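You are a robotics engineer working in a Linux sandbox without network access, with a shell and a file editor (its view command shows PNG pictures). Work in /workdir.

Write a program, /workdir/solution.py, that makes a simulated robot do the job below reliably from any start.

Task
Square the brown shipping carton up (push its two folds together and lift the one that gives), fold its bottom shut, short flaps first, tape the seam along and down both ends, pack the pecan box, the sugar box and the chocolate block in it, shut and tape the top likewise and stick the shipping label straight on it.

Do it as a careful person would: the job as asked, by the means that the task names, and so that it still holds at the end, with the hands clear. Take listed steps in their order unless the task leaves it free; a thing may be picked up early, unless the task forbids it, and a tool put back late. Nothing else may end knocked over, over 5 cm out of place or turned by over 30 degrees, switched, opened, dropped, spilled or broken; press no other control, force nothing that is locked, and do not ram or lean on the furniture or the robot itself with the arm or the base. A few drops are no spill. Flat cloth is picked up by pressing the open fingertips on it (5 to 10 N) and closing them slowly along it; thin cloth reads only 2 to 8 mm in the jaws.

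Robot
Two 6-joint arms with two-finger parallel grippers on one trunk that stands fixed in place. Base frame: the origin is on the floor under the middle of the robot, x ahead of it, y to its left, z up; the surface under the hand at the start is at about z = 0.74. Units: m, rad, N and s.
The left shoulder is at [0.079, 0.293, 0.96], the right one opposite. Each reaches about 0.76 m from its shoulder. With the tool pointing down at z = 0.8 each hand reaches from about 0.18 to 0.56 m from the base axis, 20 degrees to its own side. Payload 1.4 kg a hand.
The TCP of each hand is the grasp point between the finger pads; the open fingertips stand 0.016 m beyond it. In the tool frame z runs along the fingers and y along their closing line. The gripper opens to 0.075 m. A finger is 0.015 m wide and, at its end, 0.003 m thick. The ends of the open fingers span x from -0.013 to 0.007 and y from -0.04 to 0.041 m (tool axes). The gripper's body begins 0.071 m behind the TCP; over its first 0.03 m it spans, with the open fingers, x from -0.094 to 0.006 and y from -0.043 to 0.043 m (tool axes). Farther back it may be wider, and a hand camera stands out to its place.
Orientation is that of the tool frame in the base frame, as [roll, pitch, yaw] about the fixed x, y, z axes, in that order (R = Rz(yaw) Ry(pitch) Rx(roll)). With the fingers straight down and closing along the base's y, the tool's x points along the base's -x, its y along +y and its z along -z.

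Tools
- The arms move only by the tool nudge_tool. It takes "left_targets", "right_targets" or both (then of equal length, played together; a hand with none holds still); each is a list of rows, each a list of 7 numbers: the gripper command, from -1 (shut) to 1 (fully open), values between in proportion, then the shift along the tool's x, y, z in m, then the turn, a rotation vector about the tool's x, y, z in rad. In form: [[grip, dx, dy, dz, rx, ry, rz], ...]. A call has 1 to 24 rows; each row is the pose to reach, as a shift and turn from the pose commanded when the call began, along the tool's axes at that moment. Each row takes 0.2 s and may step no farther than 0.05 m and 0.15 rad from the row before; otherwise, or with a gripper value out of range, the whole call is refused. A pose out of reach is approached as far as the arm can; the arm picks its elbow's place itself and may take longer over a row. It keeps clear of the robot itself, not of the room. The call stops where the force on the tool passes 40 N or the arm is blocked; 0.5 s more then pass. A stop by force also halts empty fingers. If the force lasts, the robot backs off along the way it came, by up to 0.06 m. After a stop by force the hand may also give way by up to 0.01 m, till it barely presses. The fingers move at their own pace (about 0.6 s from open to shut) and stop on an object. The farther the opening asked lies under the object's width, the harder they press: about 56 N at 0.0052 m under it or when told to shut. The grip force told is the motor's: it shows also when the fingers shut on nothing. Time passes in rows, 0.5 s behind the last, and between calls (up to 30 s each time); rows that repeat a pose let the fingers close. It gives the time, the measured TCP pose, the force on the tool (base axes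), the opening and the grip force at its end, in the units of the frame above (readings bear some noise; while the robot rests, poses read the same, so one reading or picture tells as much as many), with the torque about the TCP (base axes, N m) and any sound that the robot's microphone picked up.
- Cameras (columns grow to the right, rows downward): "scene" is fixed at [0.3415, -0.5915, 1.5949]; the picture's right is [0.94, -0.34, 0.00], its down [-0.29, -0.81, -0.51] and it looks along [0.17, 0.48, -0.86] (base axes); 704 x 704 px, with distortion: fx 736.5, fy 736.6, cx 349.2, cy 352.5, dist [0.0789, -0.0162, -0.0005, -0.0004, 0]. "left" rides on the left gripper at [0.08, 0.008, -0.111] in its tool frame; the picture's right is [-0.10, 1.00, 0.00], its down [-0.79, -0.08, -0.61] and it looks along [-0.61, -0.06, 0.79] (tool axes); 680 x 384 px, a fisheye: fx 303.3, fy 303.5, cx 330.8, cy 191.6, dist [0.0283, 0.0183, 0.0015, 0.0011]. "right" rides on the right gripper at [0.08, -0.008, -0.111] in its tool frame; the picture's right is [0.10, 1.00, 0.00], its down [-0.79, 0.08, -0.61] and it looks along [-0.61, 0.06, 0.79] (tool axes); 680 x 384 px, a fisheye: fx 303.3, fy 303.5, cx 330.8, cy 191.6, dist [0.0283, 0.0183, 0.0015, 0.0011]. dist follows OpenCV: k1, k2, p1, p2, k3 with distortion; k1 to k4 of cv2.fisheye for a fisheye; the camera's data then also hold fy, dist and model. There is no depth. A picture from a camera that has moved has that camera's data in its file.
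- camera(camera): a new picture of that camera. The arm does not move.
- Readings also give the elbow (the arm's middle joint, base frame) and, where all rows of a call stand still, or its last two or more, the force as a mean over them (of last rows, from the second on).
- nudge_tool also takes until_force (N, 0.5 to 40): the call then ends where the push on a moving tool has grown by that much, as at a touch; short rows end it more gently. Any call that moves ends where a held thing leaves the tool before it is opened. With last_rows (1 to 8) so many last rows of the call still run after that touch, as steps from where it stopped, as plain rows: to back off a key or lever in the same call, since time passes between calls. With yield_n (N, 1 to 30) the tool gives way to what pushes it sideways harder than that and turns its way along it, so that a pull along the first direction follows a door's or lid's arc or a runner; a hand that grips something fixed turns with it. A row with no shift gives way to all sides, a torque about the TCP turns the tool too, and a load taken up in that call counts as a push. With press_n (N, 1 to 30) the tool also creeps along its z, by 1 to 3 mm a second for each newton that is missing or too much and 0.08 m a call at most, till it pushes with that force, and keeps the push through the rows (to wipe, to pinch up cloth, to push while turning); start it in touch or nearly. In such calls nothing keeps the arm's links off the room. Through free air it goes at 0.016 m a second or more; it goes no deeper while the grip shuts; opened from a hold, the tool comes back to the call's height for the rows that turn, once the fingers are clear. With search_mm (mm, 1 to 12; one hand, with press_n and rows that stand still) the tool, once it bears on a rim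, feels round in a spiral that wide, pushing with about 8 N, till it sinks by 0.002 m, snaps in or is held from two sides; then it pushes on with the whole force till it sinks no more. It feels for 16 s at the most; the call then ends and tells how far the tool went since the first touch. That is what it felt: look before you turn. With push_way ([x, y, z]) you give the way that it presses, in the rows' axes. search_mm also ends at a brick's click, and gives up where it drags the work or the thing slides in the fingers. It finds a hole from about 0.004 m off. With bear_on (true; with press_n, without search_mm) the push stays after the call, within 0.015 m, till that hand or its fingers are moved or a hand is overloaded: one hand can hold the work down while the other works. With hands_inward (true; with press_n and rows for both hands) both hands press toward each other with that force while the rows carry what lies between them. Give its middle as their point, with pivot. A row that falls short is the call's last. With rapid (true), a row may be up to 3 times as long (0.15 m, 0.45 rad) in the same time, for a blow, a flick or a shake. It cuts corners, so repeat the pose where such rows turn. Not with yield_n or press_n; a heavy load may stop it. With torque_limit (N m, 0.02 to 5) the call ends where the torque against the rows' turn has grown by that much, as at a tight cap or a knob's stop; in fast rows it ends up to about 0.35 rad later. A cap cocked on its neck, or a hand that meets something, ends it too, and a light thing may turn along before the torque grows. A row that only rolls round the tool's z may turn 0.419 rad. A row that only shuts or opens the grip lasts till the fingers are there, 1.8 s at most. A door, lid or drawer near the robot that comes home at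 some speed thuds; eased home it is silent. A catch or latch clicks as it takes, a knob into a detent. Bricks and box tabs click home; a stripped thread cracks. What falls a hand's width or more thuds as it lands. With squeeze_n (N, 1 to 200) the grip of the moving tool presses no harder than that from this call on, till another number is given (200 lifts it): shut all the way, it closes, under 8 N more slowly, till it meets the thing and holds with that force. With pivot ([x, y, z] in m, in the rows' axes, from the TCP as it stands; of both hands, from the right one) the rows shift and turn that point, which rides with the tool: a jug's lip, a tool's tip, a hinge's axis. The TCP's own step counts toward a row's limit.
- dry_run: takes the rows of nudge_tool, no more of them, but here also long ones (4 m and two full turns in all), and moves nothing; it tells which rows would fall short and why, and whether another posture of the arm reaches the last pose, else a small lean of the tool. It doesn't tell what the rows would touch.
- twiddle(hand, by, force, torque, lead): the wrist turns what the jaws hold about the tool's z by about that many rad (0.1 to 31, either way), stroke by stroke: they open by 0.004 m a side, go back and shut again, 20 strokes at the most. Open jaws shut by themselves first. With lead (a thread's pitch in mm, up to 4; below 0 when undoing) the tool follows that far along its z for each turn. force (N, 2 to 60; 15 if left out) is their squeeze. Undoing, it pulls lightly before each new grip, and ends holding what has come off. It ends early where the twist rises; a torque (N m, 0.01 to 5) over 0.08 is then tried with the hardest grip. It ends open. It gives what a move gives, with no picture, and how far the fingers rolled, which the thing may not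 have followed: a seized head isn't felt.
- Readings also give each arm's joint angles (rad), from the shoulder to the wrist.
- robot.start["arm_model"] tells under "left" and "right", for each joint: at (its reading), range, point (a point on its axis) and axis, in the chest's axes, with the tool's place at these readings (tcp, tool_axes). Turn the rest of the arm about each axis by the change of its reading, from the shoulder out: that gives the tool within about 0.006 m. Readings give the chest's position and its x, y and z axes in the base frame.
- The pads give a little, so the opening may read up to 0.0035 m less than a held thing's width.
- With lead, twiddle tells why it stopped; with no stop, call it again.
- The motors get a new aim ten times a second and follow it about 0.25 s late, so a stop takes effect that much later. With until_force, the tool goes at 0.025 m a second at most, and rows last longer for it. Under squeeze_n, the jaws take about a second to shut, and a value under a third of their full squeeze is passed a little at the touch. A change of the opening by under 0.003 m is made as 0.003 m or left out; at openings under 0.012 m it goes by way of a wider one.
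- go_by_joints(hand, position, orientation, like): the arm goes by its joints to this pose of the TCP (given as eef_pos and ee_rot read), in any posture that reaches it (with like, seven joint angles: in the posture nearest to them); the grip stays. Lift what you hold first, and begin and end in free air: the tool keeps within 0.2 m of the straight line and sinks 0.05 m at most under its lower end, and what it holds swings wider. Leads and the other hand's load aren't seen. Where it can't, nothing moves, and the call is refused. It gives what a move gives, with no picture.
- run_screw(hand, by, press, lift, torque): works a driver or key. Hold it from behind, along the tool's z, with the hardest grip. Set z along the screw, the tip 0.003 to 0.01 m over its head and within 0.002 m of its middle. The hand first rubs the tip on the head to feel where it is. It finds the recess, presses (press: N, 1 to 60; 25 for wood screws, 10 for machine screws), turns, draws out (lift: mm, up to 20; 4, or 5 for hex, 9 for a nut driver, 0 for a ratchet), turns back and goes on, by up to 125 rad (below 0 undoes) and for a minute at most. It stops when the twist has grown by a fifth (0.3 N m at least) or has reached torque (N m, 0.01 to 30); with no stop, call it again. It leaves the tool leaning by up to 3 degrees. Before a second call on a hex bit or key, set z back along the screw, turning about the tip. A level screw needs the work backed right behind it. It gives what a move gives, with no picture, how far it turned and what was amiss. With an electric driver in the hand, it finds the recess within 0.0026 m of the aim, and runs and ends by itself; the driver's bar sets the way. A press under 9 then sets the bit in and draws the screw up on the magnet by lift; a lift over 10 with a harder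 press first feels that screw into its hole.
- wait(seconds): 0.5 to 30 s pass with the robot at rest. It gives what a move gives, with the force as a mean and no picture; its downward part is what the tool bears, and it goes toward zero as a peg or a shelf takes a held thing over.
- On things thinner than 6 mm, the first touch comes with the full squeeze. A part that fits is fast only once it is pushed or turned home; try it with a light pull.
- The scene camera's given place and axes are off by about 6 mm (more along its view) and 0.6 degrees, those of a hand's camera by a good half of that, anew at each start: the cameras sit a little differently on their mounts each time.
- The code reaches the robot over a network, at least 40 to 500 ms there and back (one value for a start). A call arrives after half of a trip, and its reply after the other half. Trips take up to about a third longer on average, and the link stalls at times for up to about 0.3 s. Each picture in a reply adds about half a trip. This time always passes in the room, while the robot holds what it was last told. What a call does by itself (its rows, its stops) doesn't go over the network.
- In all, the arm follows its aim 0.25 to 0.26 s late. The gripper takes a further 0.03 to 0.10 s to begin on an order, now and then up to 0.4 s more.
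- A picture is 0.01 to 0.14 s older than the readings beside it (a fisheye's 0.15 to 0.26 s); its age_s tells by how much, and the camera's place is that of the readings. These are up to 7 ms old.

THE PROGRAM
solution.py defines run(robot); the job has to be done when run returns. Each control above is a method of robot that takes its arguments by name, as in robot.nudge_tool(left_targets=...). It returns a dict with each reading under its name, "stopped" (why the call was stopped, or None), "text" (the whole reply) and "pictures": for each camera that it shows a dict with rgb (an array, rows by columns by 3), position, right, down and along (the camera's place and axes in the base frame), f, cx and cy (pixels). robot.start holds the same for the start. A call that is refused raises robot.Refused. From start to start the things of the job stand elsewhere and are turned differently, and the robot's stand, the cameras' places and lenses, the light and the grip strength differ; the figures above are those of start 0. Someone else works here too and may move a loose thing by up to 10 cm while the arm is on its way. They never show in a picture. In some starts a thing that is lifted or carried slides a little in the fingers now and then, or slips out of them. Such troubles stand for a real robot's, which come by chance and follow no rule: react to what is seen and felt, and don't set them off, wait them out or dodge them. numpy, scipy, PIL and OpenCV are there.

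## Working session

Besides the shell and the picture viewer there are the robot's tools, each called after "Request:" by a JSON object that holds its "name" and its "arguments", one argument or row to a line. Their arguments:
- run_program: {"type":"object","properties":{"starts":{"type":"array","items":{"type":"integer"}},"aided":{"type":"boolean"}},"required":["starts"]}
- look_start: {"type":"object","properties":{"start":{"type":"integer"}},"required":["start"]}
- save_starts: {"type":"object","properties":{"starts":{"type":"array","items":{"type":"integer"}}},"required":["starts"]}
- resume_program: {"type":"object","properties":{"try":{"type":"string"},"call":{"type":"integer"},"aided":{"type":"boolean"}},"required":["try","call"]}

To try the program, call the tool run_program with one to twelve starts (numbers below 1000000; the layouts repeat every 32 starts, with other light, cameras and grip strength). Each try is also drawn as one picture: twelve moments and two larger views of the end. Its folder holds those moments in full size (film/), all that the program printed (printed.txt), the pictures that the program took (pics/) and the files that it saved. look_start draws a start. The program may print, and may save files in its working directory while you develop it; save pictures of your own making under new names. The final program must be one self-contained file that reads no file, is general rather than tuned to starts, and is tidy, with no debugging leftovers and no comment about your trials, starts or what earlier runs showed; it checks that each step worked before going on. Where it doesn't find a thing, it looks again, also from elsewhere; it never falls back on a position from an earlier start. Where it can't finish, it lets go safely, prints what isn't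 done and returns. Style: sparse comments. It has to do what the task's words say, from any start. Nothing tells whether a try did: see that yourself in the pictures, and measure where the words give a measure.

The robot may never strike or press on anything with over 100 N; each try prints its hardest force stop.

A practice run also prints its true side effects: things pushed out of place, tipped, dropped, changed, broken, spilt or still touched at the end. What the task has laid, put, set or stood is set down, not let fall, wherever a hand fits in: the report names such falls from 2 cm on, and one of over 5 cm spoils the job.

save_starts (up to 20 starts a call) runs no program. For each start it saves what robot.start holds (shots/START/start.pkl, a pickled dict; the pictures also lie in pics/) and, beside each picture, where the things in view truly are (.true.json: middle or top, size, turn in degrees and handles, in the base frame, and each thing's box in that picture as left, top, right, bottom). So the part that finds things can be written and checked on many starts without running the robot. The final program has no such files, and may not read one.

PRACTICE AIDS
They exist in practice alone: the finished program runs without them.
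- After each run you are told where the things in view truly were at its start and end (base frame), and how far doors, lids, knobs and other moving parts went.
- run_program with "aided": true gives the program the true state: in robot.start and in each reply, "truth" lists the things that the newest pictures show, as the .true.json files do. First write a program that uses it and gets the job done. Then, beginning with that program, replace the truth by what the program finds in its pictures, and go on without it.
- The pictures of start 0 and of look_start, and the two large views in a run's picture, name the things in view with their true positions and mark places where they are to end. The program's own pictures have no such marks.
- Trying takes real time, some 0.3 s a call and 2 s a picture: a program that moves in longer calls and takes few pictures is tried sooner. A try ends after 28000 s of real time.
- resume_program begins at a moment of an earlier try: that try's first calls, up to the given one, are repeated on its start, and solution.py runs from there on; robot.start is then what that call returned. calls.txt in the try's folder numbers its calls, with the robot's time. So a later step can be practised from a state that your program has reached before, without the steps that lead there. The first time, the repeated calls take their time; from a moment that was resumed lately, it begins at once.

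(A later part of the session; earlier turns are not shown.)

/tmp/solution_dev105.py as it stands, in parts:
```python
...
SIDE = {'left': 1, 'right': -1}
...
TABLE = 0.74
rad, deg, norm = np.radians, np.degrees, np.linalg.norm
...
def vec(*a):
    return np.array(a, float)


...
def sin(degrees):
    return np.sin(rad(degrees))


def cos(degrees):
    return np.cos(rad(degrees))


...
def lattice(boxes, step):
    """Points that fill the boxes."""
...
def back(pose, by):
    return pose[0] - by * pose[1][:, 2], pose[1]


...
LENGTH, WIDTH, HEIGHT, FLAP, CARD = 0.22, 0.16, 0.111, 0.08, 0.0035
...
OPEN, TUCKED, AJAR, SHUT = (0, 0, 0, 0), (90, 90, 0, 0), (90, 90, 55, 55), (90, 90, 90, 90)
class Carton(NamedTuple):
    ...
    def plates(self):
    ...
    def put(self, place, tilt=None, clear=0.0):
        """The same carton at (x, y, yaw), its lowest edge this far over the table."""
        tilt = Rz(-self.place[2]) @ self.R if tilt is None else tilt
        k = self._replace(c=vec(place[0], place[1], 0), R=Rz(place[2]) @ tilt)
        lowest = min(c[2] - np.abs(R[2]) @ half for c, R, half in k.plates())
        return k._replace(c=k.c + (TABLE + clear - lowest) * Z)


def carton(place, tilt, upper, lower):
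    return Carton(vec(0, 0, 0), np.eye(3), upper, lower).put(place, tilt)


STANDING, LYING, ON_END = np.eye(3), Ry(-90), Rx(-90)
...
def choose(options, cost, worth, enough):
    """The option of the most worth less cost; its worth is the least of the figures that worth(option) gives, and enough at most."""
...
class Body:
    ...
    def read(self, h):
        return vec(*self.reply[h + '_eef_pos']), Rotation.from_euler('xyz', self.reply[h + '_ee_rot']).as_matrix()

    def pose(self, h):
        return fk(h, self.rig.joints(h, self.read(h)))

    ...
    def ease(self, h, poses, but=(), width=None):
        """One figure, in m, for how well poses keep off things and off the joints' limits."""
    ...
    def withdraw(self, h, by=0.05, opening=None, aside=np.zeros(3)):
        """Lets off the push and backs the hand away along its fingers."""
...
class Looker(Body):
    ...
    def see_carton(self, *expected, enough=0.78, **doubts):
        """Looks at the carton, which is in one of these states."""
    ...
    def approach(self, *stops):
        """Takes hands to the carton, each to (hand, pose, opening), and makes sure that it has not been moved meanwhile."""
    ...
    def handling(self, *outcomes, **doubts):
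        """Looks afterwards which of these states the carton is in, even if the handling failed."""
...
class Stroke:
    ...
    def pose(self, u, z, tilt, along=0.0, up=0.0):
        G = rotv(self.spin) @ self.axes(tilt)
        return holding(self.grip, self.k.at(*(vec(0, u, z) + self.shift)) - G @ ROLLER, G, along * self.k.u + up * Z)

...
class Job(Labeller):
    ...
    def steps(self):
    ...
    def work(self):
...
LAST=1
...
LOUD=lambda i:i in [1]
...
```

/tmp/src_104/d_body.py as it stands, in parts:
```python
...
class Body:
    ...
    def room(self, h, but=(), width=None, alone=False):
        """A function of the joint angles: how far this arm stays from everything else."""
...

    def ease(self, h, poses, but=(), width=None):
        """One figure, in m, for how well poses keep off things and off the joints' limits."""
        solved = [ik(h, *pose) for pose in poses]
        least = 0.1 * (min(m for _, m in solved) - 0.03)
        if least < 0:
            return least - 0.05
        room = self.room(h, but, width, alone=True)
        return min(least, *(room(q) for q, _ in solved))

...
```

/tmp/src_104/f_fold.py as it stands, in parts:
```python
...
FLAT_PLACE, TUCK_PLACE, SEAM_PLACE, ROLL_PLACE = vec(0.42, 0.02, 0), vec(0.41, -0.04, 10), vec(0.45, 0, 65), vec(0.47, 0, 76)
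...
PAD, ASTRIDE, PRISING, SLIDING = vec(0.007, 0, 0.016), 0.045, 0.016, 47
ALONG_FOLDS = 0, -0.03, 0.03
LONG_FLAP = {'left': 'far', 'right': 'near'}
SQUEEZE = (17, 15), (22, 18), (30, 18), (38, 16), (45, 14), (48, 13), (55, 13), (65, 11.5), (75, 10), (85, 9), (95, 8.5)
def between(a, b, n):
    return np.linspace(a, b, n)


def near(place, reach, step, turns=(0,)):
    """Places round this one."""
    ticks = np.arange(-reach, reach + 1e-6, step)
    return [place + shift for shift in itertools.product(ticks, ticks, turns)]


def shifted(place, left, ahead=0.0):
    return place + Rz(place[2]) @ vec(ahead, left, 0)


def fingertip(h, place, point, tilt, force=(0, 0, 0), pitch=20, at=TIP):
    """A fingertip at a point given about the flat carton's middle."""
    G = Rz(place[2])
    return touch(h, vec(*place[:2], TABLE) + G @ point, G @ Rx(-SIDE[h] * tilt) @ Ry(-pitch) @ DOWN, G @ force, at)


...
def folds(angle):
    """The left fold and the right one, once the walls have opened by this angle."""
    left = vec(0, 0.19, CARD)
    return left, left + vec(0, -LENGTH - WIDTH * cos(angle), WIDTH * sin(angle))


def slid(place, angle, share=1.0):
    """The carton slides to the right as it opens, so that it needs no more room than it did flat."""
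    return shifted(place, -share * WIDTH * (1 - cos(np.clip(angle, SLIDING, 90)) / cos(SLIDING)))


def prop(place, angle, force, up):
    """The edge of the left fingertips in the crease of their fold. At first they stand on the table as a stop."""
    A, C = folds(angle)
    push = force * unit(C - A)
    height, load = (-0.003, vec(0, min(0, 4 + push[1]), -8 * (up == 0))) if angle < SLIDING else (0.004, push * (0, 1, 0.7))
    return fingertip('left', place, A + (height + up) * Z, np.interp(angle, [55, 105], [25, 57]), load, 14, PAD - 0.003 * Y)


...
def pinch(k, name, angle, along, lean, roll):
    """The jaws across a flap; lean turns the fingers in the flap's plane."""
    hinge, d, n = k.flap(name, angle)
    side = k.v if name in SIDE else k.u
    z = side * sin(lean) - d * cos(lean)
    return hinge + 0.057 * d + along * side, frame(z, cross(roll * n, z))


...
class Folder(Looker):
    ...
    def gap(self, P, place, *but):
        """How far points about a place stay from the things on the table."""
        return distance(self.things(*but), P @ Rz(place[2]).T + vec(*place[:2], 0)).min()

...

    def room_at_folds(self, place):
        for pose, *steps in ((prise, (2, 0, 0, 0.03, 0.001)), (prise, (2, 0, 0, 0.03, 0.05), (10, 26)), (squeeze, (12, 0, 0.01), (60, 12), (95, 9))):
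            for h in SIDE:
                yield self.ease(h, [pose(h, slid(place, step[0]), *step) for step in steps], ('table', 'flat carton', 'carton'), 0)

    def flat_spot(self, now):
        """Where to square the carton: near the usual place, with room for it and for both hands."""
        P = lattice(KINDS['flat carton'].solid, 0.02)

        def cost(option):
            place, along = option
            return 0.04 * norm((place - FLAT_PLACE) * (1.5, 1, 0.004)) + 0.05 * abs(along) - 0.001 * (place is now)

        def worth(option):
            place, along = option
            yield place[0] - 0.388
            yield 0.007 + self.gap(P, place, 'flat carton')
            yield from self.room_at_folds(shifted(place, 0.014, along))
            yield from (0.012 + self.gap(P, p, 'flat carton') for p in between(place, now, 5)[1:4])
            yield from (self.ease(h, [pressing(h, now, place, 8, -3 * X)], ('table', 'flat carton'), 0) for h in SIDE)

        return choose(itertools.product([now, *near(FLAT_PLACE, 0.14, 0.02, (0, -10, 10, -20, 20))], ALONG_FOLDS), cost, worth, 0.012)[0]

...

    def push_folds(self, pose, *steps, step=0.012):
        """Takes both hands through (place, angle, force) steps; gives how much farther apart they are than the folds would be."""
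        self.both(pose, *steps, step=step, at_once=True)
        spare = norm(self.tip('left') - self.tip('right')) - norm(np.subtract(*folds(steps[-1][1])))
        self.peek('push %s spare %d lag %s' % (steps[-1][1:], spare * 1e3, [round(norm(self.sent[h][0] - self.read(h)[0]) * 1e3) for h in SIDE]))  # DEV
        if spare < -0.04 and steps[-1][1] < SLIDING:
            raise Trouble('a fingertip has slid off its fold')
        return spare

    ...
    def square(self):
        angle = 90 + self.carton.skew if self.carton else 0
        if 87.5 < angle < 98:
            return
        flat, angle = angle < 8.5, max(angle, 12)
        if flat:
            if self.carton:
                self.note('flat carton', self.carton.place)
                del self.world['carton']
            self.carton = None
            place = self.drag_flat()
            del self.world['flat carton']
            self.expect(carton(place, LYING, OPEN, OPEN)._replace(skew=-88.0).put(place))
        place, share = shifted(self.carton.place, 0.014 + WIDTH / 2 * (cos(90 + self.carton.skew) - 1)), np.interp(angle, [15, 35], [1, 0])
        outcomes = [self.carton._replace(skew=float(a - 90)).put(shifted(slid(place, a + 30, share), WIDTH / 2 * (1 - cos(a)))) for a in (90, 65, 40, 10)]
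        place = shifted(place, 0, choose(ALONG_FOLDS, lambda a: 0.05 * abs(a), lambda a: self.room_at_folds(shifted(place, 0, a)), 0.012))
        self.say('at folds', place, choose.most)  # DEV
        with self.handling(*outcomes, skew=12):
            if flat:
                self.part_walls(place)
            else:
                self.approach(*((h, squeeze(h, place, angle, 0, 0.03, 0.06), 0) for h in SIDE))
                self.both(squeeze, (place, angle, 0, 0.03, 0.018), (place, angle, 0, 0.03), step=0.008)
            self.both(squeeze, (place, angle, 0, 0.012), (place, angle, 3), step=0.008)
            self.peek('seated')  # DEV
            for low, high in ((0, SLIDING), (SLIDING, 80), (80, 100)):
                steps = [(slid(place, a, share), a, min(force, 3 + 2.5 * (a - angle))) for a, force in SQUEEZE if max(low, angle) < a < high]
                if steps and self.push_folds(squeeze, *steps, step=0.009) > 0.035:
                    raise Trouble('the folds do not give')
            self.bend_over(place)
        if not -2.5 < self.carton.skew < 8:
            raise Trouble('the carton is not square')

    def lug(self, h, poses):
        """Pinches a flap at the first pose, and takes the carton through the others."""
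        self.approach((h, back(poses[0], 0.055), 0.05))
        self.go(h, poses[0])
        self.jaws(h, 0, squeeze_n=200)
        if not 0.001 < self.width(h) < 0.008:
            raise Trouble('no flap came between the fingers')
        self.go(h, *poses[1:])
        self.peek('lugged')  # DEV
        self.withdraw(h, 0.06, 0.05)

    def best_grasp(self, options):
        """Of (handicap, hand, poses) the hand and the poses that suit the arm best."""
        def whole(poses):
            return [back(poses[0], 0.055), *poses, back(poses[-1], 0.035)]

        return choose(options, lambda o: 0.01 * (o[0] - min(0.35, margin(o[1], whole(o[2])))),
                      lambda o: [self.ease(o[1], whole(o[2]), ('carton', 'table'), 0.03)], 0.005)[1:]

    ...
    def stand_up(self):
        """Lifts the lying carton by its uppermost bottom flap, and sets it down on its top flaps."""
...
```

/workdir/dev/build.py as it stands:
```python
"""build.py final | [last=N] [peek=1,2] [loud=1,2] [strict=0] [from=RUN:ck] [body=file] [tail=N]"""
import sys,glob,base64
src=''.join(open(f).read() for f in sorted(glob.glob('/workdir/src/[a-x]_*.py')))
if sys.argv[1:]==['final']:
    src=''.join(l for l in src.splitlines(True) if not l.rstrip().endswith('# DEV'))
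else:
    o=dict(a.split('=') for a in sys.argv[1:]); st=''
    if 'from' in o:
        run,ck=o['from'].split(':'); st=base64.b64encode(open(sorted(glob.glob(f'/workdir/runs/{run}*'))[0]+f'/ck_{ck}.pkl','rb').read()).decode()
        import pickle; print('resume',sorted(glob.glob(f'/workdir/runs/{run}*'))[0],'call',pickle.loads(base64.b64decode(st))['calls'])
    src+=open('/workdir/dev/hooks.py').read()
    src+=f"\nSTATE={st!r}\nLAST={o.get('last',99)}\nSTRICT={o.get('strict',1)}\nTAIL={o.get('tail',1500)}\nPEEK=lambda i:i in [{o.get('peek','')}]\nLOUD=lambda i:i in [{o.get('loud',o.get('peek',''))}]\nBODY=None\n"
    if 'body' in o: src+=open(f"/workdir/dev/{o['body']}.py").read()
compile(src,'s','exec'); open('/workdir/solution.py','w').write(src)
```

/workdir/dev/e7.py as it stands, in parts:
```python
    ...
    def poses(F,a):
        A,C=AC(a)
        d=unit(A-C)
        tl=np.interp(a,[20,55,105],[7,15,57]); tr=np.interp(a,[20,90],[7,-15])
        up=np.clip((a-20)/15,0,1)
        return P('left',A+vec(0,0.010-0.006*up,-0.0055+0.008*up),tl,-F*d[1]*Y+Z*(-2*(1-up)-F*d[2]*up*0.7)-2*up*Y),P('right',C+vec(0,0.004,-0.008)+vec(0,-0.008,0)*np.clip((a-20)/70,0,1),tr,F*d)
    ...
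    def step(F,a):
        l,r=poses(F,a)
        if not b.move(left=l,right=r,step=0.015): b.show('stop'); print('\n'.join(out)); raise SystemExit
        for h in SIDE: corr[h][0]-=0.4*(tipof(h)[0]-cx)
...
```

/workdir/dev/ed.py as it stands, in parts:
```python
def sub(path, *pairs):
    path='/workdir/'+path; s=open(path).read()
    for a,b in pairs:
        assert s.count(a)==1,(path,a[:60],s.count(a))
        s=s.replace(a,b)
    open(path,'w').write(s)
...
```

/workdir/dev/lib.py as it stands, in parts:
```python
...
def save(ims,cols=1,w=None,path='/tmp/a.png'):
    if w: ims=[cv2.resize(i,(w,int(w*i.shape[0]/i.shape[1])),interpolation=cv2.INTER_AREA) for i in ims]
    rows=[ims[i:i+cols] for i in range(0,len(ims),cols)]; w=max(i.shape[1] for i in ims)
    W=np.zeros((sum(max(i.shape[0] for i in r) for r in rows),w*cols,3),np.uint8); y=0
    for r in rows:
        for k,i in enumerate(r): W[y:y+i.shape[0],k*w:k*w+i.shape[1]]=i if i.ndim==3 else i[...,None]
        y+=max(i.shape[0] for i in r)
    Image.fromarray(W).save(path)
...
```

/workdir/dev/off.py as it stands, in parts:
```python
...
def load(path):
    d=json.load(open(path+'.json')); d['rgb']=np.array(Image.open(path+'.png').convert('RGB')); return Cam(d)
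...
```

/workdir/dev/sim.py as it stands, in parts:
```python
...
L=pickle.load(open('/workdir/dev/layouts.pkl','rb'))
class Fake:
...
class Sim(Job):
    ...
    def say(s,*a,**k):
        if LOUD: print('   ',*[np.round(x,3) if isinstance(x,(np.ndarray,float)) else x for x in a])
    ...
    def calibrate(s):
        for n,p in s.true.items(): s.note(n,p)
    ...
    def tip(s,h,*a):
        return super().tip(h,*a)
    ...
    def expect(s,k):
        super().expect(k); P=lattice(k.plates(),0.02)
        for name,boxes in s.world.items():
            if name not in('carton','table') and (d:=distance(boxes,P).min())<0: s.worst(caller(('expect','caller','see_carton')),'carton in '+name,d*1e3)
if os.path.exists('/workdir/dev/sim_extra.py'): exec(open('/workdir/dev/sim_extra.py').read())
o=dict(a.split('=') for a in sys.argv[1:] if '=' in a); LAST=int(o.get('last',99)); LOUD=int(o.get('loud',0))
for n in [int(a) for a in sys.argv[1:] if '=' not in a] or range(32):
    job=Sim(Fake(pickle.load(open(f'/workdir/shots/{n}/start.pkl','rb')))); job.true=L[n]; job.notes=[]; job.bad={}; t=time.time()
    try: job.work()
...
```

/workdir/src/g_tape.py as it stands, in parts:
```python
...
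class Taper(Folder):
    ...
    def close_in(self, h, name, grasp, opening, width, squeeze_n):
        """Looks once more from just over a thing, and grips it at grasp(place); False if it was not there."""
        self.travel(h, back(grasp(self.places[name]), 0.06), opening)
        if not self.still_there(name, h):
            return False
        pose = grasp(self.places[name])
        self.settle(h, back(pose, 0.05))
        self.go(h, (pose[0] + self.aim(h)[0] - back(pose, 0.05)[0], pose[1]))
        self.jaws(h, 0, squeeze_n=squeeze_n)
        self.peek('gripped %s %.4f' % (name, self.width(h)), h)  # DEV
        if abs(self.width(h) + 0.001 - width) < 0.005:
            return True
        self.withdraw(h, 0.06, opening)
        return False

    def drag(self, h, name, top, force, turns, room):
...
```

```bash
cd /workdir; cat > /tmp/e1.py <<'E'
exec(open('/workdir/dev/ed.py').read())
sub('src/f_fold.py',
('''def prop(place, angle, force, up):''','''def laid_out(place, angle):
    """Where the middle of a carton that has opened by this angle would lie if it were flat, with some play for the left fingers."""
    return shifted(place, 0.014 + WIDTH / 2 * (cos(angle) - 1))


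def prop(place, angle, force, up):'''),
('''def slid(place, angle, share=1.0):
    """The carton slides to the right as it opens, so that it needs no more room than it did flat."""
    return shifted(place, -share * WIDTH * (1 - cos(np.clip(angle, SLIDING, 90)) / cos(SLIDING)))
''','''def slid(place, angle, first=0.0):
    """A carton that was nearly flat at first slides to the right as it opens, so that it needs no more room than it did."""
    return shifted(place, -np.interp(first, [15, 35], [1, 0]) * WIDTH * (1 - cos(np.clip(angle, SLIDING, 90)) / cos(SLIDING)))
'''),
('''    def room_at_folds(self, place):
        for pose, *steps in ((prise, (2, 0, 0, 0.03, 0.001)), (prise, (2, 0, 0, 0.03, 0.05), (10, 26)), (squeeze, (12, 0, 0.01), (60, 12), (95, 9))):
            for h in SIDE:
                yield self.ease(h, [pose(h, slid(place, step[0]), *step) for step in steps], ('table', 'flat carton', 'carton'), 0)
''','''    def room_at_folds(self, place, first=0.0):
        """How well the hands keep off things as they square a carton that is flat, or has opened by the angle first."""
        flat = (prise, (2, 0, 0, 0.03, 0.001)), (prise, (2, 0, 0, 0.03, 0.05), (10, 26)), (squeeze, (12, 0, 0.01), (60, 12), (95, 9))
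        ajar = (squeeze, (first, 0, 0.03, 0.06), (first, 0, 0.03)), (squeeze, (max(first, 60), 12), (95, 9))
        for pose, *steps in ajar if first else flat:
            for h in SIDE:
                yield self.ease(h, [pose(h, slid(place, step[0], first), *step) for step in steps], ('table', 'flat carton', 'carton'), 0)
'''),
('near(FLAT_PLACE, 0.14, 0.02, (0, -10, 10, -20, 20))], ALONG_FOLDS), cost, worth, 0.012)[0]','FLAT_SPOTS], ALONG_FOLDS), cost, worth, 0.012)[0]'),
('''        return choose(itertools.product([now, *FLAT_SPOTS]''','''        return choose(itertools.product([now, *near(FLAT_PLACE, 0.14, 0.02, TURNS)]'''),
('''ALONG_FOLDS = 0, -0.03, 0.03
''','''ALONG_FOLDS, TURNS = (0, -0.03, 0.03), (0, -10, 10, 20)
'''),
('''    def push_folds(self, pose, *steps, step=0.012):''','''    def make_room(self, angle):
        """Drags the half-open carton by its uppermost flap to where both hands have room at its folds, unless they have."""
        k = self.carton
        now, P = k.place, lattice(k.put(vec(0, 0, 0)).plates(), 0.03)

        def worth(place):
            yield place[0] - 0.388
            yield from self.room_at_folds(laid_out(place, angle), angle)
            yield from (0.012 + self.gap(P, p, 'carton') for p in between(place, now, 4)[:3] if place is not now)

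        def way(s, lean, dip):
            along = np.interp(angle, [30, 70], [0.05, 0])
            first = pinch(k, 'far', 0, along, -s * lean, s)[0], pinch(k, 'far', -dip, along, -s * lean, s)[1]
            return [first, *(pinch(k.put(p), 'far', -dip, along, -s * lean, s) for p in between(now, goal, 4)[1:])]

        goal = choose([now, *near(FLAT_PLACE - 0.06 * Y, 0.12, 0.02, TURNS)],
                      lambda p: 0.03 * norm((p - now) * (1, 1, 0.002)) + 0.012 * (p is not now), worth, 0.014)
        self.say('room', now, '->', goal, choose.most)  # DEV
        if goal is not now:
            options = [(0.002 * abs(lean - 35) + 0.004 * dip, h, way(s, lean, dip))
                       for (h, s), lean, dip in itertools.product(SIDE.items(), (20, 35, 50, 65), (15, 25, 35, 45)) if dip + angle > 45]
            with self.handling(k.put(goal), k, skew=8):
                self.lug(*self.best_grasp(options), opening=min(0.05, WIDTH * sin(angle)))

    def push_folds(self, pose, *steps, step=0.012):'''),
('''        spare = norm(self.tip('left') - self.tip('right')) - norm(np.subtract(*folds(steps[-1][1])))
''','''        angles = steps[-1][1], max(steps[-1][1], deg(np.arcsin(np.clip((self.tip('right')[2] - TABLE + 0.008) / WIDTH, 0, 1))))
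        spare, by_height = (norm(self.tip('left') - self.tip('right')) - norm(np.subtract(*folds(angle))) for angle in angles)
'''),
('if spare < -0.04 and steps[-1][1] < SLIDING:','if by_height < -0.04 and angles[0] < SLIDING:'),
('''        flat, angle = angle < 8.5, max(angle, 12)
        if flat:
''','''        flat = angle < 8.5
        if flat:
'''),
('''        place, share = shifted(self.carton.place, 0.014 + WIDTH / 2 * (cos(90 + self.carton.skew) - 1)), np.interp(angle, [15, 35], [1, 0])
        outcomes = [self.carton._replace(skew=float(a - 90)).put(shifted(slid(place, a + 30, share), WIDTH / 2 * (1 - cos(a)))) for a in (90, 65, 40, 10)]
        place = shifted(place, 0, choose(ALONG_FOLDS, lambda a: 0.05 * abs(a), lambda a: self.room_at_folds(shifted(place, 0, a)), 0.012))
''','''        else:
            self.make_room(max(angle, 12))
        place, angle = laid_out(self.carton.place, 90 + self.carton.skew), max(90 + self.carton.skew, 12)
        outcomes = [self.carton._replace(skew=float(a - 90)).put(shifted(slid(place, a + 30, angle), WIDTH / 2 * (1 - cos(a)))) for a in (90, 65, 40, 10)]
        along = choose(ALONG_FOLDS, lambda a: 0.05 * abs(a), lambda a: self.room_at_folds(shifted(place, 0, a), 0 if flat else angle), 0.012)
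        place = shifted(place, 0, along)
'''),
('steps = [(slid(place, a, share), a,','steps = [(slid(place, a, angle), a,'),
('''    def lug(self, h, poses):''','''    def lug(self, h, poses, opening=0.05):'''),
('self.approach((h, back(poses[0], 0.055), 0.05))','self.approach((h, back(poses[0], 0.055), opening))'),
('''        self.withdraw(h, 0.06, 0.05)

    def best_grasp''','''        self.withdraw(h, 0.06, opening)

    def best_grasp'''),
)
E
python3 /tmp/e1.py; diff /tmp/src_104/f_fold.py src/f_fold.py | grep -c '^[<>]'; grep -n "slid(\|room_at_folds(" src/*.py | cut -c1-120
cat > /tmp/kin.py <<'E'
import sys
src=open('/workdir/dev/sim.py').read().split("o=dict(a.split")[0]
exec(src); o={}; LOUD=1; LAST=2
cases=[(31,(0.445,-0.108,-28),81),(31,(0.50,0.06,-10),25),(31,(0.521,0.11,-20),25),(31,(0.48,0.02,-15),12),(1,(0.456,-0.116,2),80),(3,(0.463,-0.088,-2),87),(31,(0.47,0.0,-25),50),(5,(0.45,0.09,5),35)]
for n,p,a in cases:
    job=Sim(Fake(pickle.load(open(f'/workdir/shots/{n}/start.pkl','rb')))); job.true=L[n]; job.notes=[]; job.bad={}; job.stage=1
    job.calibrate(); del job.world['flat carton']; t=time.time()
    job.expect(carton(vec(*p),LYING,OPEN,OPEN)._replace(skew=a-90.0).put(vec(*p))); job.bad={}
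    print('==',n,p,a)
    try: job.square(); job.stand_up()
    except StopIteration: pass
    except Exception: job.notes.append(traceback.format_exc()[-700:])
    print('  %.0fs'%(time.time()-t),'; '.join('%s %d'%x for x in job.bad.items() if x[1]<=-1),*job.notes,flush=True)
E
python3 /tmp/kin.py
```

```text
72
src/f_fold.py:43:def slid(place, angle, first=0.0):
src/f_fold.py:169:    def room_at_folds(self, place, first=0.0):
src/f_fold.py:175:                yield self.ease(h, [pose(h, slid(place, step[0], first), *step) for step in steps], ('
src/f_fold.py:189:            yield from self.room_at_folds(shifted(place, 0.014, along))
src/f_fold.py:220:            yield from self.room_at_folds(laid_out(place, angle), angle)
src/f_fold.py:290:        outcomes = [self.carton._replace(skew=float(a - 90)).put(shifted(slid(place, a + 30, angle), W
src/f_fold.py:291:        along = choose(ALONG_FOLDS, lambda a: 0.05 * abs(a), lambda a: self.room_at_folds(shifted(plac
src/f_fold.py:303:                steps = [(slid(place, a, angle), a, min(force, 3 + 2.5 * (a - angle))) for a, force in
src/g_tape.py:309:        def slid(v):
src/g_tape.py:313:            G = R @ slid(v)[1].T
src/g_tape.py:314:            return {colour: placed(boxes, p - G @ slid(v)[0], G) for colour, boxes in GUN_FACE.items()
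src/g_tape.py:318:        return slid(values) if share > 0.5 else grip
== 31 (0.445, -0.108, -28) 81
    room [  0.445  -0.108 -28.   ] -> [  0.44  -0.1  -10.  ] 0.001
    at folds [  0.431  -0.153 -10.   ] 0.012
  3s [1]lug:313 arms -1; [1]lug:317 arms -11; [1]lug:319 arms -15
== 31 (0.5, 0.06, -10) 25
    room [  0.5    0.06 -10.  ] -> [  0.48  -0.08 -10.  ] -0.002
    at folds [  0.481  -0.074 -10.   ] 0.012
  3s 
== 31 (0.521, 0.11, -20) 25
    room [  0.521   0.11  -20.   ] -> [ 0.52 -0.08 20.  ] -0.009
    at folds [ 0.518 -0.074 20.   ] 0.012
  7s 
== 31 (0.48, 0.02, -15) 12
    room [  0.48   0.02 -15.  ] -> [  0.46  -0.08 -10.  ] -0.001
    at folds [  0.462  -0.068 -10.   ] 0.012
  6s [1]lug:317 arms -24; [1]lug:319 arms -20
== 1 (0.456, -0.116, 2) 80
    room [ 0.456 -0.116  2.   ] -> [ 0.456 -0.116  2.   ] 0.014
    at folds [ 0.458 -0.168  2.   ] 0.012
  1s 
== 3 (0.463, -0.088, -2) 87
    room [ 0.463 -0.088 -2.   ] -> [ 0.463 -0.088 -2.   ] 0.014
    at folds [ 0.461 -0.15  -2.   ] 0.012
  1s 
== 31 (0.47, 0.0, -25) 50
    room [  0.47   0.   -25.  ] -> [  0.46  -0.06 -10.  ] -0.0
    at folds [  0.457  -0.074 -10.   ] 0.012
  3s [1]bend_over:267 r limit -8; [1]bend_over:268 l label -3; [1]bend_over:269 r limit -6
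== 5 (0.45, 0.09, 5) 35
    room [0.45 0.09 5.  ] -> [ 0.44 -0.04 10.  ] -0.002
  6s [1]lug:313 arms -14; [1]lug:314 arms -12; [1]lug:317 arms -51; [1]lug:319 arms -51 vantage(h, target, far, SIDES[attempt % 4]))
    ~~~~~~~~~~~^^^^^^^^^^^^^^^^^^^^^^^^^^^^^^^^^^^^^^^^^^^^^^^^^^^^^
  File "/workdir/src/d_body.py", line 208, in travel
    self.go(h, *poses[1:], step=0.045, turn=0.14)
    ~~~~~~~^^^^^^^^^^^^^^^^^^^^^^^^^^^^^^^^^^^^^^
  File "/workdir/src/d_body.py", line 152, in go
    self.move({h: poses}, opening=None if opening is None else {h: opening}, **options)
    ~~~~~~~~~^^^^^^^^^^^^^^^^^^^^^^^^^^^^^^^^^^^^^^^^^^^^^^^^^^^^^^^^^^^^^^^^^^^^^^^^^^
  File "<string>", line 66, in move
  File "/workdir/src/d_body.py", line 114, in rows
    raise Trouble(f'the {h} hand cannot reach {to[h][0].round(2)}')
Trouble: the left hand cannot reach [0.21 0.27 1.33]
```

```bash
cd /workdir; sed -i 's/^    try: job.square(); job.stand_up()/    try: job.see_carton(job.carton); job.square(); job.stand_up()/' /tmp/kin.py; python3 /tmp/kin.py | cut -c1-200
cat > dev/reopen.py <<'E'


def BODY(job):
    del job.world['flat carton']
    job.stage, job.attempt = 1, 1
    guess = vec(0.425, -0.115, -29) if job.reply['time'] < 190 else vec(0.47, 0.03, -10)
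    ks = [carton(guess, LYING, OPEN, OPEN)._replace(skew=a - 90.0).put(guess) for a in ((80, 60) if job.reply['time'] < 190 else (25, 40, 15))]
    job.expect(ks[0])
    job.see_carton(*ks, skew=12)
    job.work()
E
sed -n 90,96p runs/105_start127/calls.txt; sed -n 149,156p runs/104_start127/calls.txt; sed -n 123,127p runs/104_start127/calls.txt; python3 dev/build.py last=2 loud=1,2 strict=3 from=105_start127:1 body=reopen tail=1800
```

```text
== 31 (0.445, -0.108, -28) 81
    room [  0.445  -0.108 -28.   ] -> [  0.44  -0.1  -10.  ] 0.001
    at folds [  0.431  -0.153 -10.   ] 0.012
  2s 
== 31 (0.5, 0.06, -10) 25
    room [  0.5    0.06 -10.  ] -> [  0.48  -0.08 -10.  ] -0.002
    at folds [  0.481  -0.074 -10.   ] 0.012
  3s [1]<module>:10 carton in pecan box -10; [1]<module>:10 carton in label -2
== 31 (0.521, 0.11, -20) 25
    room [  0.521   0.11  -20.   ] -> [ 0.52 -0.08 20.  ] -0.009
    at folds [ 0.518 -0.074 20.   ] 0.012
  5s [1]<module>:10 carton in pecan box -12; [1]<module>:10 carton in label -17
== 31 (0.48, 0.02, -15) 12
    room [  0.48   0.02 -15.  ] -> [  0.46  -0.08 -10.  ] -0.001
    at folds [  0.462  -0.068 -10.   ] 0.012
  3s [1]<module>:10 carton in pecan box -2
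== 1 (0.456, -0.116, 2) 80
    room [ 0.456 -0.116  2.   ] -> [ 0.456 -0.116  2.   ] 0.014
    at folds [ 0.458 -0.168  2.   ] 0.012
  2s 
== 3 (0.463, -0.088, -2) 87
    room [ 0.463 -0.088 -2.   ] -> [ 0.463 -0.088 -2.   ] 0.014
    at folds [ 0.461 -0.15  -2.   ] 0.012
  2s 
== 31 (0.47, 0.0, -25) 50
    room [  0.47   0.   -25.  ] -> [  0.46  -0.06 -10.  ] -0.0
    at folds [  0.457  -0.074 -10.   ] 0.012
  2s [1]bend_over:267 r limit -8; [1]bend_over:268 l label -3; [1]bend_over:269 r limit -6
== 5 (0.45, 0.09, 5) 35
    room [0.45 0.09 5.  ] -> [ 0.44 -0.04 10.  ] -0.002
    at folds [ 0.44 -0.04 10.  ] 0.012
  3s [1]<module>:10 carton in label -12; [1]lug:317 arms -24; [1]lug:319 arms -18
90 177.1 s nudge_tool
91 180.0 s nudge_tool
92 180.2 s camera
93 180.6 s camera
94 181.0 s camera
95 182.6 s nudge_tool
96 183.6 s nudge_tool
149 248.3 s nudge_tool
150 249.3 s nudge_tool
151 250.6 s nudge_tool
152 253.0 s nudge_tool
153 256.0 s nudge_tool
154 257.2 s wait
155 257.4 s camera
156 257.7 s camera
123 210.1 s nudge_tool
124 210.3 s camera
125 210.7 s camera
126 211.0 s camera
127 215.2 s nudge_tool
resume /workdir/runs/105_start127 call 39
```

```bash
cd /workdir; cat > /tmp/e2.py <<'E'
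exec(open('/workdir/dev/ed.py').read())
sub('src/d_body.py',('def ease(self, h, poses, but=(), width=None):','def ease(self, h, poses, but=(), width=None, alone=True):'),
('room = self.room(h, but, width, alone=True)','room = self.room(h, but, width, alone)'))
sub('src/f_fold.py',('def best_grasp(self, options):','def best_grasp(self, options, alone=True):'),
("('carton', 'table'), 0.03)], 0.005)[1:]","('carton', 'table'), 0.03, alone)], 0.005)[1:]"),
('self.best_grasp(options), opening=','self.best_grasp(options, alone=False), opening='))
E
python3 /tmp/e2.py; python3 /tmp/kin.py | grep -v "room\|at folds" | cut -c1-200;  python3 dev/build.py last=2 loud=1,2 strict=3 from=105_start127:1 body=reopen tail=1800
```

```text
== 31 (0.445, -0.108, -28) 81
  2s 
== 31 (0.5, 0.06, -10) 25
  3s [1]<module>:10 carton in pecan box -10; [1]<module>:10 carton in label -2
== 31 (0.521, 0.11, -20) 25
  5s [1]<module>:10 carton in pecan box -12; [1]<module>:10 carton in label -17
== 31 (0.48, 0.02, -15) 12
  3s [1]<module>:10 carton in pecan box -2
== 1 (0.456, -0.116, 2) 80
  2s 
== 3 (0.463, -0.088, -2) 87
  2s 
== 31 (0.47, 0.0, -25) 50
  2s [1]bend_over:267 r limit -8; [1]bend_over:268 l label -3; [1]bend_over:269 r limit -6
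== 5 (0.45, 0.09, 5) 35
  3s [1]<module>:10 carton in label -12
resume /workdir/runs/105_start127 call 39
```

Request:
{"name": "resume_program", "arguments": {
  "try": "104_start127",
  "call": 126,
  "aided": true
}}

```text
start 127: the program ran to its end; ended at 379 s after 86 calls; force stops 0; side effects: none; picture: runs/106_start127/film.png
truly, at the start (base frame, m): brown shipping carton middle [0.457, 0.024, 0.742], turned -95.0 degrees; pecan box middle [0.424, 0.278, 0.762], turned -86.0 degrees; brown shipping carton inside top [0.408, 0.028, 0.823], turned -95.0 degrees; sugar box middle [0.324, -0.312, 0.762], turned -98.0 degrees; chocolate block middle [0.318, 0.23, 0.753], turned 58.0 degrees; shipping label middle [0.562, 0.289, 0.815], turned -88.0 degrees; brown shipping carton back bottom flap middle [0.348, -0.127, 0.751], turned to 0.0 degrees (shut 90.0, open 0.0); brown shipping carton right bottom flap middle [0.349, -0.158, 0.745], turned to -0.0 degrees (shut 90.0, open 0.0); brown shipping carton left bottom flap middle [0.367, 0.062, 0.748], turned to 0.0 degrees (shut 90.0, open 0.0); brown shipping carton front bottom flap middle [0.361, 0.032, 0.742], turned to 0.0 degrees (shut 90.0, open 0.0); brown shipping carton back wall middle [0.444, -0.135, 0.751], turned to 178.0 degrees (shut 90.0, open 0.0); brown shipping carton left wall middle [0.459, 0.054, 0.748], turned to 2.0 degrees (shut 90.0, open 0.0); brown shipping carton right wall middle [0.441, -0.165, 0.745], turned to 2.0 degrees (shut 90.0, open 0.0); label feeder middle [0.588, 0.29, 0.777], turned -88.0 degrees; brown shipping carton left top flap middle [0.552, 0.047, 0.748], turned to 0.0 degrees (shut 90.0, open 0.0); brown shipping carton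 back top flap middle [0.54, -0.143, 0.751], turned to 0.0 degrees (shut 90.0, open 0.0)
truly, at the end (base frame, m): brown shipping carton middle [0.355, -0.036, 0.876], turned -76.0 degrees; pecan box middle [0.428, 0.289, 0.762], turned -87.0 degrees; brown shipping carton inside top [0.435, -0.017, 0.926], turned -76.0 degrees; sugar box middle [0.319, -0.31, 0.762], turned -95.0 degrees; chocolate block middle [0.318, 0.23, 0.753], turned 58.0 degrees; shipping label middle [0.561, 0.29, 0.815], turned -88.0 degrees; brown shipping carton left bottom flap middle [0.409, 0.091, 0.969], turned to 0.3 degrees (shut 90.0, open 0.0); brown shipping carton front bottom flap middle [0.356, -0.036, 0.973], turned to 0.8 degrees (shut 90.0, open 0.0); brown shipping carton left wall middle [0.409, 0.091, 0.876], turned to 89.0 degrees (shut 90.0, open 0.0); brown shipping carton right bottom flap middle [0.461, -0.126, 0.969], turned to 0.8 degrees (shut 90.0, open 0.0); brown shipping carton back bottom flap middle [0.522, 0.002, 0.972], turned to -9.4 degrees (shut 90.0, open 0.0); brown shipping carton right wall middle [0.462, -0.127, 0.876], turned to 89.0 degrees (shut 90.0, open 0.0); brown shipping carton left top flap middle [0.409, 0.091, 0.784], turned to -0.5 degrees (shut 90.0, open 0.0); brown shipping carton back wall middle [0.515, 0.0, 0.876], turned to 91.0 degrees (shut 90.0, open 0.0); brown shipping carton front top flap middle [0.356, -0.036, 0.78], turned to 1.1 degrees (shut 90.0, open 0.0); brown shipping carton right top flap middle [0.461, -0.126, 0.784], turned to 0.8 degrees (shut 90.0, open 0.0)
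truly, parts that move: brown shipping carton back bottom flap turns from 90 (shut) to 0 (open) degrees: 0 at the start, -32.4 to 0.1 on the way, -9.4 at the end; brown shipping carton right bottom flap turns from 90 (shut) to 0 (open) degrees: -0 at the start, -0 to 0.9 on the way, 0.8 at the end; brown shipping carton left bottom flap turns from 90 (shut) to 0 (open) degrees: 0 at the start, -0.1 to 0.8 on the way, 0.3 at the end; brown shipping carton front bottom flap turns from 90 (shut) to 0 (open) degrees: 0 at the start, -0.1 to 1.1 on the way, 0.8 at the end; brown shipping carton back wall turns from 90 (shut) to 0 (open) degrees: 178 at the start, 45 to 178 on the way, 91 at the end; brown shipping carton left wall turns from 90 (shut) to 0 (open) degrees: 2 at the start, 2 to 135 on the way, 89 at the end; brown shipping carton right wall turns from 90 (shut) to 0 (open) degrees: 2 at the start, 2 to 135 on the way, 89 at the end; brown shipping carton left top flap turns from 90 (shut) to 0 (open) degrees: 0 at the start, -2 to 0 on the way, -0.5 at the end
) sk0 [  0   2   1 -12] 0.84 2.8 | c(474 -87 823) y-10 th93 bb-13
#117 lugged l(495 -37 982) F[ 0 -1 -1] f[-3  1  0] r(337 -321 1009) F[0 0 1] f[1 0 0]
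#125 saw k (418 -24 13) sk0 [ -1   2   2 -12] 0.89 3.6 | c(435 -18 876) y13 th89 bb-9
CK 3 call 125 time 378 real 345
                                                                                                                                                                                                                                                                                                                                                                                                                                                                                                                                                                                                                                                                                                                                                                                                                                                                                                                                                                                                                                                                                                                                                                                                                                                   
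RESYNC left
RESYNC right
saw k (454 7 -16) sk-65 [ 0  0 -2 -1] 0.93 3.0 | c(472 16 777) y-15 th24 
[1]
room [  0.454   0.007 -15.537] -> [  0.46  -0.1  -10.  ] -0.001
saw k (452 7 -15) sk-65 [ 0  1 -1  0] 0.86 2.4 | c(472 16 777) y-15 th24 
saw k (469 -86 -8) sk-78 [ 0  0 -1 -2] 0.90 3.6 | c(488 -78 761) y-7 th12 bb-13
at folds [ 0.5   -0.078 -7.568] 0.01
saw k (470 -84 -8) sk-77 [ 0  0  2 -3] 0.84 2.3 | c(488 -78 761) y-7 th12 
saw k (453 -133 -8) sk-2 [ 0  1  0 -5] 0.89 3.3 | c(473 -125 824) y-7 th88 bb-13
FAIL square the carton up: the carton is not square
room [ 0.453 -0.133 -8.282] -> [ 0.453 -0.133 -8.282] 0.014
at folds [ 0.444 -0.195 -8.282] 0.012
saw k (455 -131 -8) sk-2 [ 0  2  0 -5] 0.79 2.0 | c(473 -125 824) y-7 th88 bb-13
saw k (454 -97 -12) sk0 [ 0  2  0 -8] 0.87 3.5 | c(474 -87 823) y-10 th93 bb-13
[2]
saw k (453 -98 -11) sk0 [  0   2   1 -12] 0.84 2.8 | c(474 -87 823) y-10 th93 bb-13
saw k (418 -24 13) sk0 [ -1   2   2 -12] 0.89 3.6 | c(435 -18 876) y13 th89 bb-9
[3]
calls 125 time 378 real 345
```

```bash
cd /workdir; python3 dev/build.py last=1 loud=1,2 strict=3 from=105_start127:1 body=reopen tail=1500
```

```text
resume /workdir/runs/105_start127 call 39
```

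Request:
{"name": "resume_program", "arguments": {
  "try": "105_start127",
  "call": 94,
  "aided": true
}}

```text
start 127: the program ran to its end; ended at 245 s after 34 calls; force stops 0; side effects: none; picture: runs/107_start127/film.png
truly, at the start (base frame, m): brown shipping carton middle [0.457, 0.024, 0.742], turned -95.0 degrees; pecan box middle [0.424, 0.278, 0.762], turned -86.0 degrees; brown shipping carton inside top [0.408, 0.028, 0.823], turned -95.0 degrees; sugar box middle [0.324, -0.312, 0.762], turned -98.0 degrees; chocolate block middle [0.318, 0.23, 0.753], turned 58.0 degrees; shipping label middle [0.562, 0.289, 0.815], turned -88.0 degrees; brown shipping carton back bottom flap middle [0.348, -0.127, 0.751], turned to 0.0 degrees (shut 90.0, open 0.0); brown shipping carton right bottom flap middle [0.349, -0.158, 0.745], turned to -0.0 degrees (shut 90.0, open 0.0); brown shipping carton left bottom flap middle [0.367, 0.062, 0.748], turned to 0.0 degrees (shut 90.0, open 0.0); brown shipping carton front bottom flap middle [0.361, 0.032, 0.742], turned to 0.0 degrees (shut 90.0, open 0.0); brown shipping carton back wall middle [0.444, -0.135, 0.751], turned to 178.0 degrees (shut 90.0, open 0.0); brown shipping carton left wall middle [0.459, 0.054, 0.748], turned to 2.0 degrees (shut 90.0, open 0.0); brown shipping carton right wall middle [0.441, -0.165, 0.745], turned to 2.0 degrees (shut 90.0, open 0.0); label feeder middle [0.588, 0.29, 0.777], turned -88.0 degrees; brown shipping carton left top flap middle [0.552, 0.047, 0.748], turned to 0.0 degrees (shut 90.0, open 0.0); brown shipping carton back top flap middle [0.54, -0.143, 0.751], turned to 0.0 degrees (shut 90.0, open 0.0)
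truly, at the end (base frame, m): brown shipping carton middle [0.436, -0.12, 0.742], turned -120.0 degrees; pecan box middle [0.424, 0.278, 0.762], turned -86.0 degrees; sugar box middle [0.319, -0.309, 0.762], turned -95.0 degrees; chocolate block middle [0.318, 0.23, 0.753], turned 58.0 degrees; shipping label middle [0.562, 0.289, 0.815], turned -88.0 degrees; brown shipping carton back bottom flap middle [0.357, -0.064, 0.905], turned to 0.1 degrees (shut 90.0, open 0.0); brown shipping carton right wall middle [0.383, -0.213, 0.824], turned to 93.0 degrees (shut 90.0, open 0.0); brown shipping carton left bottom flap middle [0.414, 0.027, 0.823], turned to 0.0 degrees (shut 90.0, open 0.0); brown shipping carton right bottom flap middle [0.302, -0.167, 0.823], turned to 0.0 degrees (shut 90.0, open 0.0); brown shipping carton right top flap middle [0.463, -0.259, 0.823], turned to 0.1 degrees (shut 90.0, open 0.0); brown shipping carton back wall middle [0.441, -0.112, 0.905], turned to 87.0 degrees (shut 90.0, open 0.0); brown shipping carton back top flap middle [0.524, -0.16, 0.905], turned to 0.2 degrees (shut 90.0, open 0.0); brown shipping carton left wall middle [0.494, -0.019, 0.823], turned to 93.0 degrees (shut 90.0, open 0.0); brown shipping carton front bottom flap middle [0.353, -0.072, 0.742], turned to 0.5 degrees (shut 90.0, open 0.0); brown shipping carton front top flap middle [0.52, -0.168, 0.742], turned to 0.7 degrees (shut 90.0, open 0.0); brown shipping carton left top flap middle [0.574, -0.065, 0.823], turned to -0.0 degrees (shut 90.0, open 0.0)
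truly, parts that move: brown shipping carton back bottom flap turns from 90 (shut) to 0 (open) degrees: 0 at the start, 0 to 0.1 on the way, 0.1 at the end; brown shipping carton right bottom flap turns from 90 (shut) to 0 (open) degrees: -0 at the start, -0 to -0 on the way, 0 at the end; brown shipping carton left bottom flap turns from 90 (shut) to 0 (open) degrees: 0 at the start, 0 to 0 on the way, 0 at the end; brown shipping carton front bottom flap turns from 90 (shut) to 0 (open) degrees: 0 at the start, 0 to 0.5 on the way, 0.5 at the end; brown shipping carton back wall turns from 90 (shut) to 0 (open) degrees: 178 at the start, 45 to 178 on the way, 87 at the end; brown shipping carton left wall turns from 90 (shut) to 0 (open) degrees: 2 at the start, 2 to 135 on the way, 93 at the end; brown shipping carton right wall turns from 90 (shut) to 0 (open) degrees: 2 at the start, 2 to 135 on the way, 93 at the end; brown shipping carton left top flap turns from 90 (shut) to 0 (open) degrees: 0 at the start, 0 to 0 on the way, -0 at the end
k (410 -138 -30) sk-45 [-1  1 -2  0] 0.36 2.8 | c(439 -116 823) y-29 th93 
#73 saw k (379 -189 -30) sk-69 [-1  1 -3 -1] 0.28 3.4 | c(439 -116 823) y-29 th93 
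#73 saw k (447 -70 -28) sk-80 [-1  1 -2 -3] 0.25 4.1 | c(439 -116 823) y-29 th93 
CK 2 call 73 time 244 real 112
                                                                                                                                                                                                                                                                                                                                                                                                                                                                                                                                                                                                                                                                                                                                                                                                                                                                                                                                                                                                                                                                                                                                                                                                                                                                                                                                                                    
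RESYNC left
RESYNC right
saw k (426 -116 -29) sk-8 [-1  1 -2 -1] 0.94 3.2 | c(445 -108 823) y-28 th81 
[1]
room [  0.426  -0.116 -29.424] -> [  0.426  -0.116 -29.424] 0.004
at folds [  0.374  -0.148 -29.424] 0.01
saw k (427 -113 -29) sk-7 [ 0  0  1 -1] 0.87 2.2 | c(445 -108 823) y-28 th81 
FAIL square the carton up: stopped in row 9 (left hand): the arm was blocked; the commanded pose is now the measured one
saw k (419 -124 -30) sk2 [-1  1  0  0] 0.92 3.3 | c(439 -116 823) y-29 th93 
saw k (419 -124 -30) sk1 [-1  2  0  0] 0.92 3.3 | c(439 -116 823) y-29 th93 
saw k (409 -139 -30) sk-44 [-1  1 -2  0] 0.36 2.8 | c(439 -116 823) y-29 th93 
saw k (410 -138 -30) sk-45 [-1  1 -2  0] 0.36 2.8 | c(439 -116 823) y-29 th93 
saw k (379 -189 -30) sk-69 [-1  1 -3 -1] 0.28 3.4 | c(439 -116 823) y-29 th93 
saw k (447 -70 -28) sk-80 [-1  1 -2 -3] 0.25 4.1 | c(439 -116 823) y-29 th93 
[2]
calls 73 time 244 real 112
```

```bash
cd /workdir; cp /tmp/solution_104.py solution.py; cat > /tmp/mont3.py <<'E'
import sys,glob,json,os
from PIL import Image, ImageDraw
import numpy as np
run=sys.argv[1]; starts=sys.argv[2:]
tiles=[]
for s in starts:
    d=f'runs/{run}_start{s}'
    im=Image.open(d+'/film.png').convert('RGB')
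    t=Image.new('RGB',(900,290)); t.paste(im.crop((120,600,520,1000)).resize((290,290),Image.LANCZOS),(0,0)); t.paste(im.crop((640,610,1280,990)).resize((488,290),Image.LANCZOS),(292,0))
    ImageDraw.Draw(t).text((4,4),s,fill='cyan'); tiles.append(t.crop((0,0,780,290)))
W=2;H=(len(tiles)+W-1)//W
M=Image.new('RGB',(780*W,290*H))
for i,t in enumerate(tiles):M.paste(t,(780*(i%W),290*(i//W)))
M.save('/tmp/mont3.png')
E
grep -n "def taped" -A22 src/g_tape.py; grep -n "def seal" -A40 src/g_tape.py
```

```text
422:    def taped(self):
423-        """Whether the last pictures show tape all along the seam and down the near end."""
424-        k = self.carton
425-        spots = [(u, CARD / 2) for u in between(-0.1, 0.1, 9)] + [(LENGTH / 2 + CARD, z) for z in (-0.012, -0.025)]
426-        P = np.array([k.at(v, u, z) for v in (-0.06, 0.06, -0.005, 0.005) for u, z in spots])
427-        tint = np.full(len(P) // 2, np.nan)
428-        for view in self.views:
429-            uv = view.project(P)
430-            shown = view.inside(uv) & ~view.hidden(P) & (struck(view.p, P, [box(k.c, [WIDTH, LENGTH, HEIGHT - CARD], k.R)]) > 1)
431-            card, seam = np.where(shown, view.sample('tint', uv), np.nan).reshape(2, -1)
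432-            if np.isfinite(card).any():
433-                tint = np.fmax(tint, seam - np.nanmedian(card))
434-        self.say('taped', (np.nan_to_num(tint, nan=9.99) * 100).round().astype(int))  # DEV
435-        return (tint < 0.03).reshape(2, -1).any(0).sum() < 2 and (tint > 0.03).sum() > 3
436-
437-    def seam_spot(self):
438-        """Where the carton is to stand for taping."""
439-        def worth(place):
440-            k = self.carton.put(place)
441-            stroke = Stroke(self, k, TAPING_GRIP)
442-            poses = [stroke.pose(*step) for step in (POISED, (-END - 0.02, -0.046, 85), (END, -0.05, 40), (END + 0.04, -0.04, 55))]
443-            far_side = lattice([box([0, -0.2, k.at(0, 0, 0.055)[2]], [0.06, 0.12, 0.11])], 0.03)
444-            yield self.gap(np.vstack([RING, far_side]), place, 'carton')
453:    def seal(self):
454-        if min(self.carton.upper[2:]) < 40:
455-            self.seam_place = self.seam_spot()
456-            self.swivel(self.seam_place)
457-            self.checkpoint('swivelled')  # DEV
458-            self.fold_long()
459-        elif max(self.carton.upper[2:]) < 70:
460-            self.swivel(self.seam_place, 0.055)
461-        self.checkpoint('held')  # DEV
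462-        k = self.carton._replace(upper=AJAR)
463-        with self.handling(k._replace(upper=SHUT), k, flaps=(1, 1, 10, 10)):
464-            self.tape()
465-        taped = self.taped()
466-        self.expect(self.carton._replace(upper=SHUT if taped else AJAR))
467-        if 'tape gun' not in self.world:
468-            with suppress(Trouble):
469-                self.bring_gun(self.rest, 0.05, 40)
470-        if not taped:
471-            raise Trouble('the tape does not cover the seam')
472-
473-    def bring_gun(self, goal, off=0.02, turned=12):
474-        for _ in range(7):
475-            place = self.find_gun()
476-            if norm(place[:2] - goal[:2]) < off and abs(wrap(place[2] - goal[2])) < turned:
477-                return
478-            try:
479-                self.shift_gun(goal)
480-            except Trouble as trouble:
481-                print(trouble)
482-                self.failed('gun', trouble)  # DEV
483-                self.withdraw('right', 0.06, 0.06)
484-        raise Trouble('the tape gun is not back in its place')
485-
```

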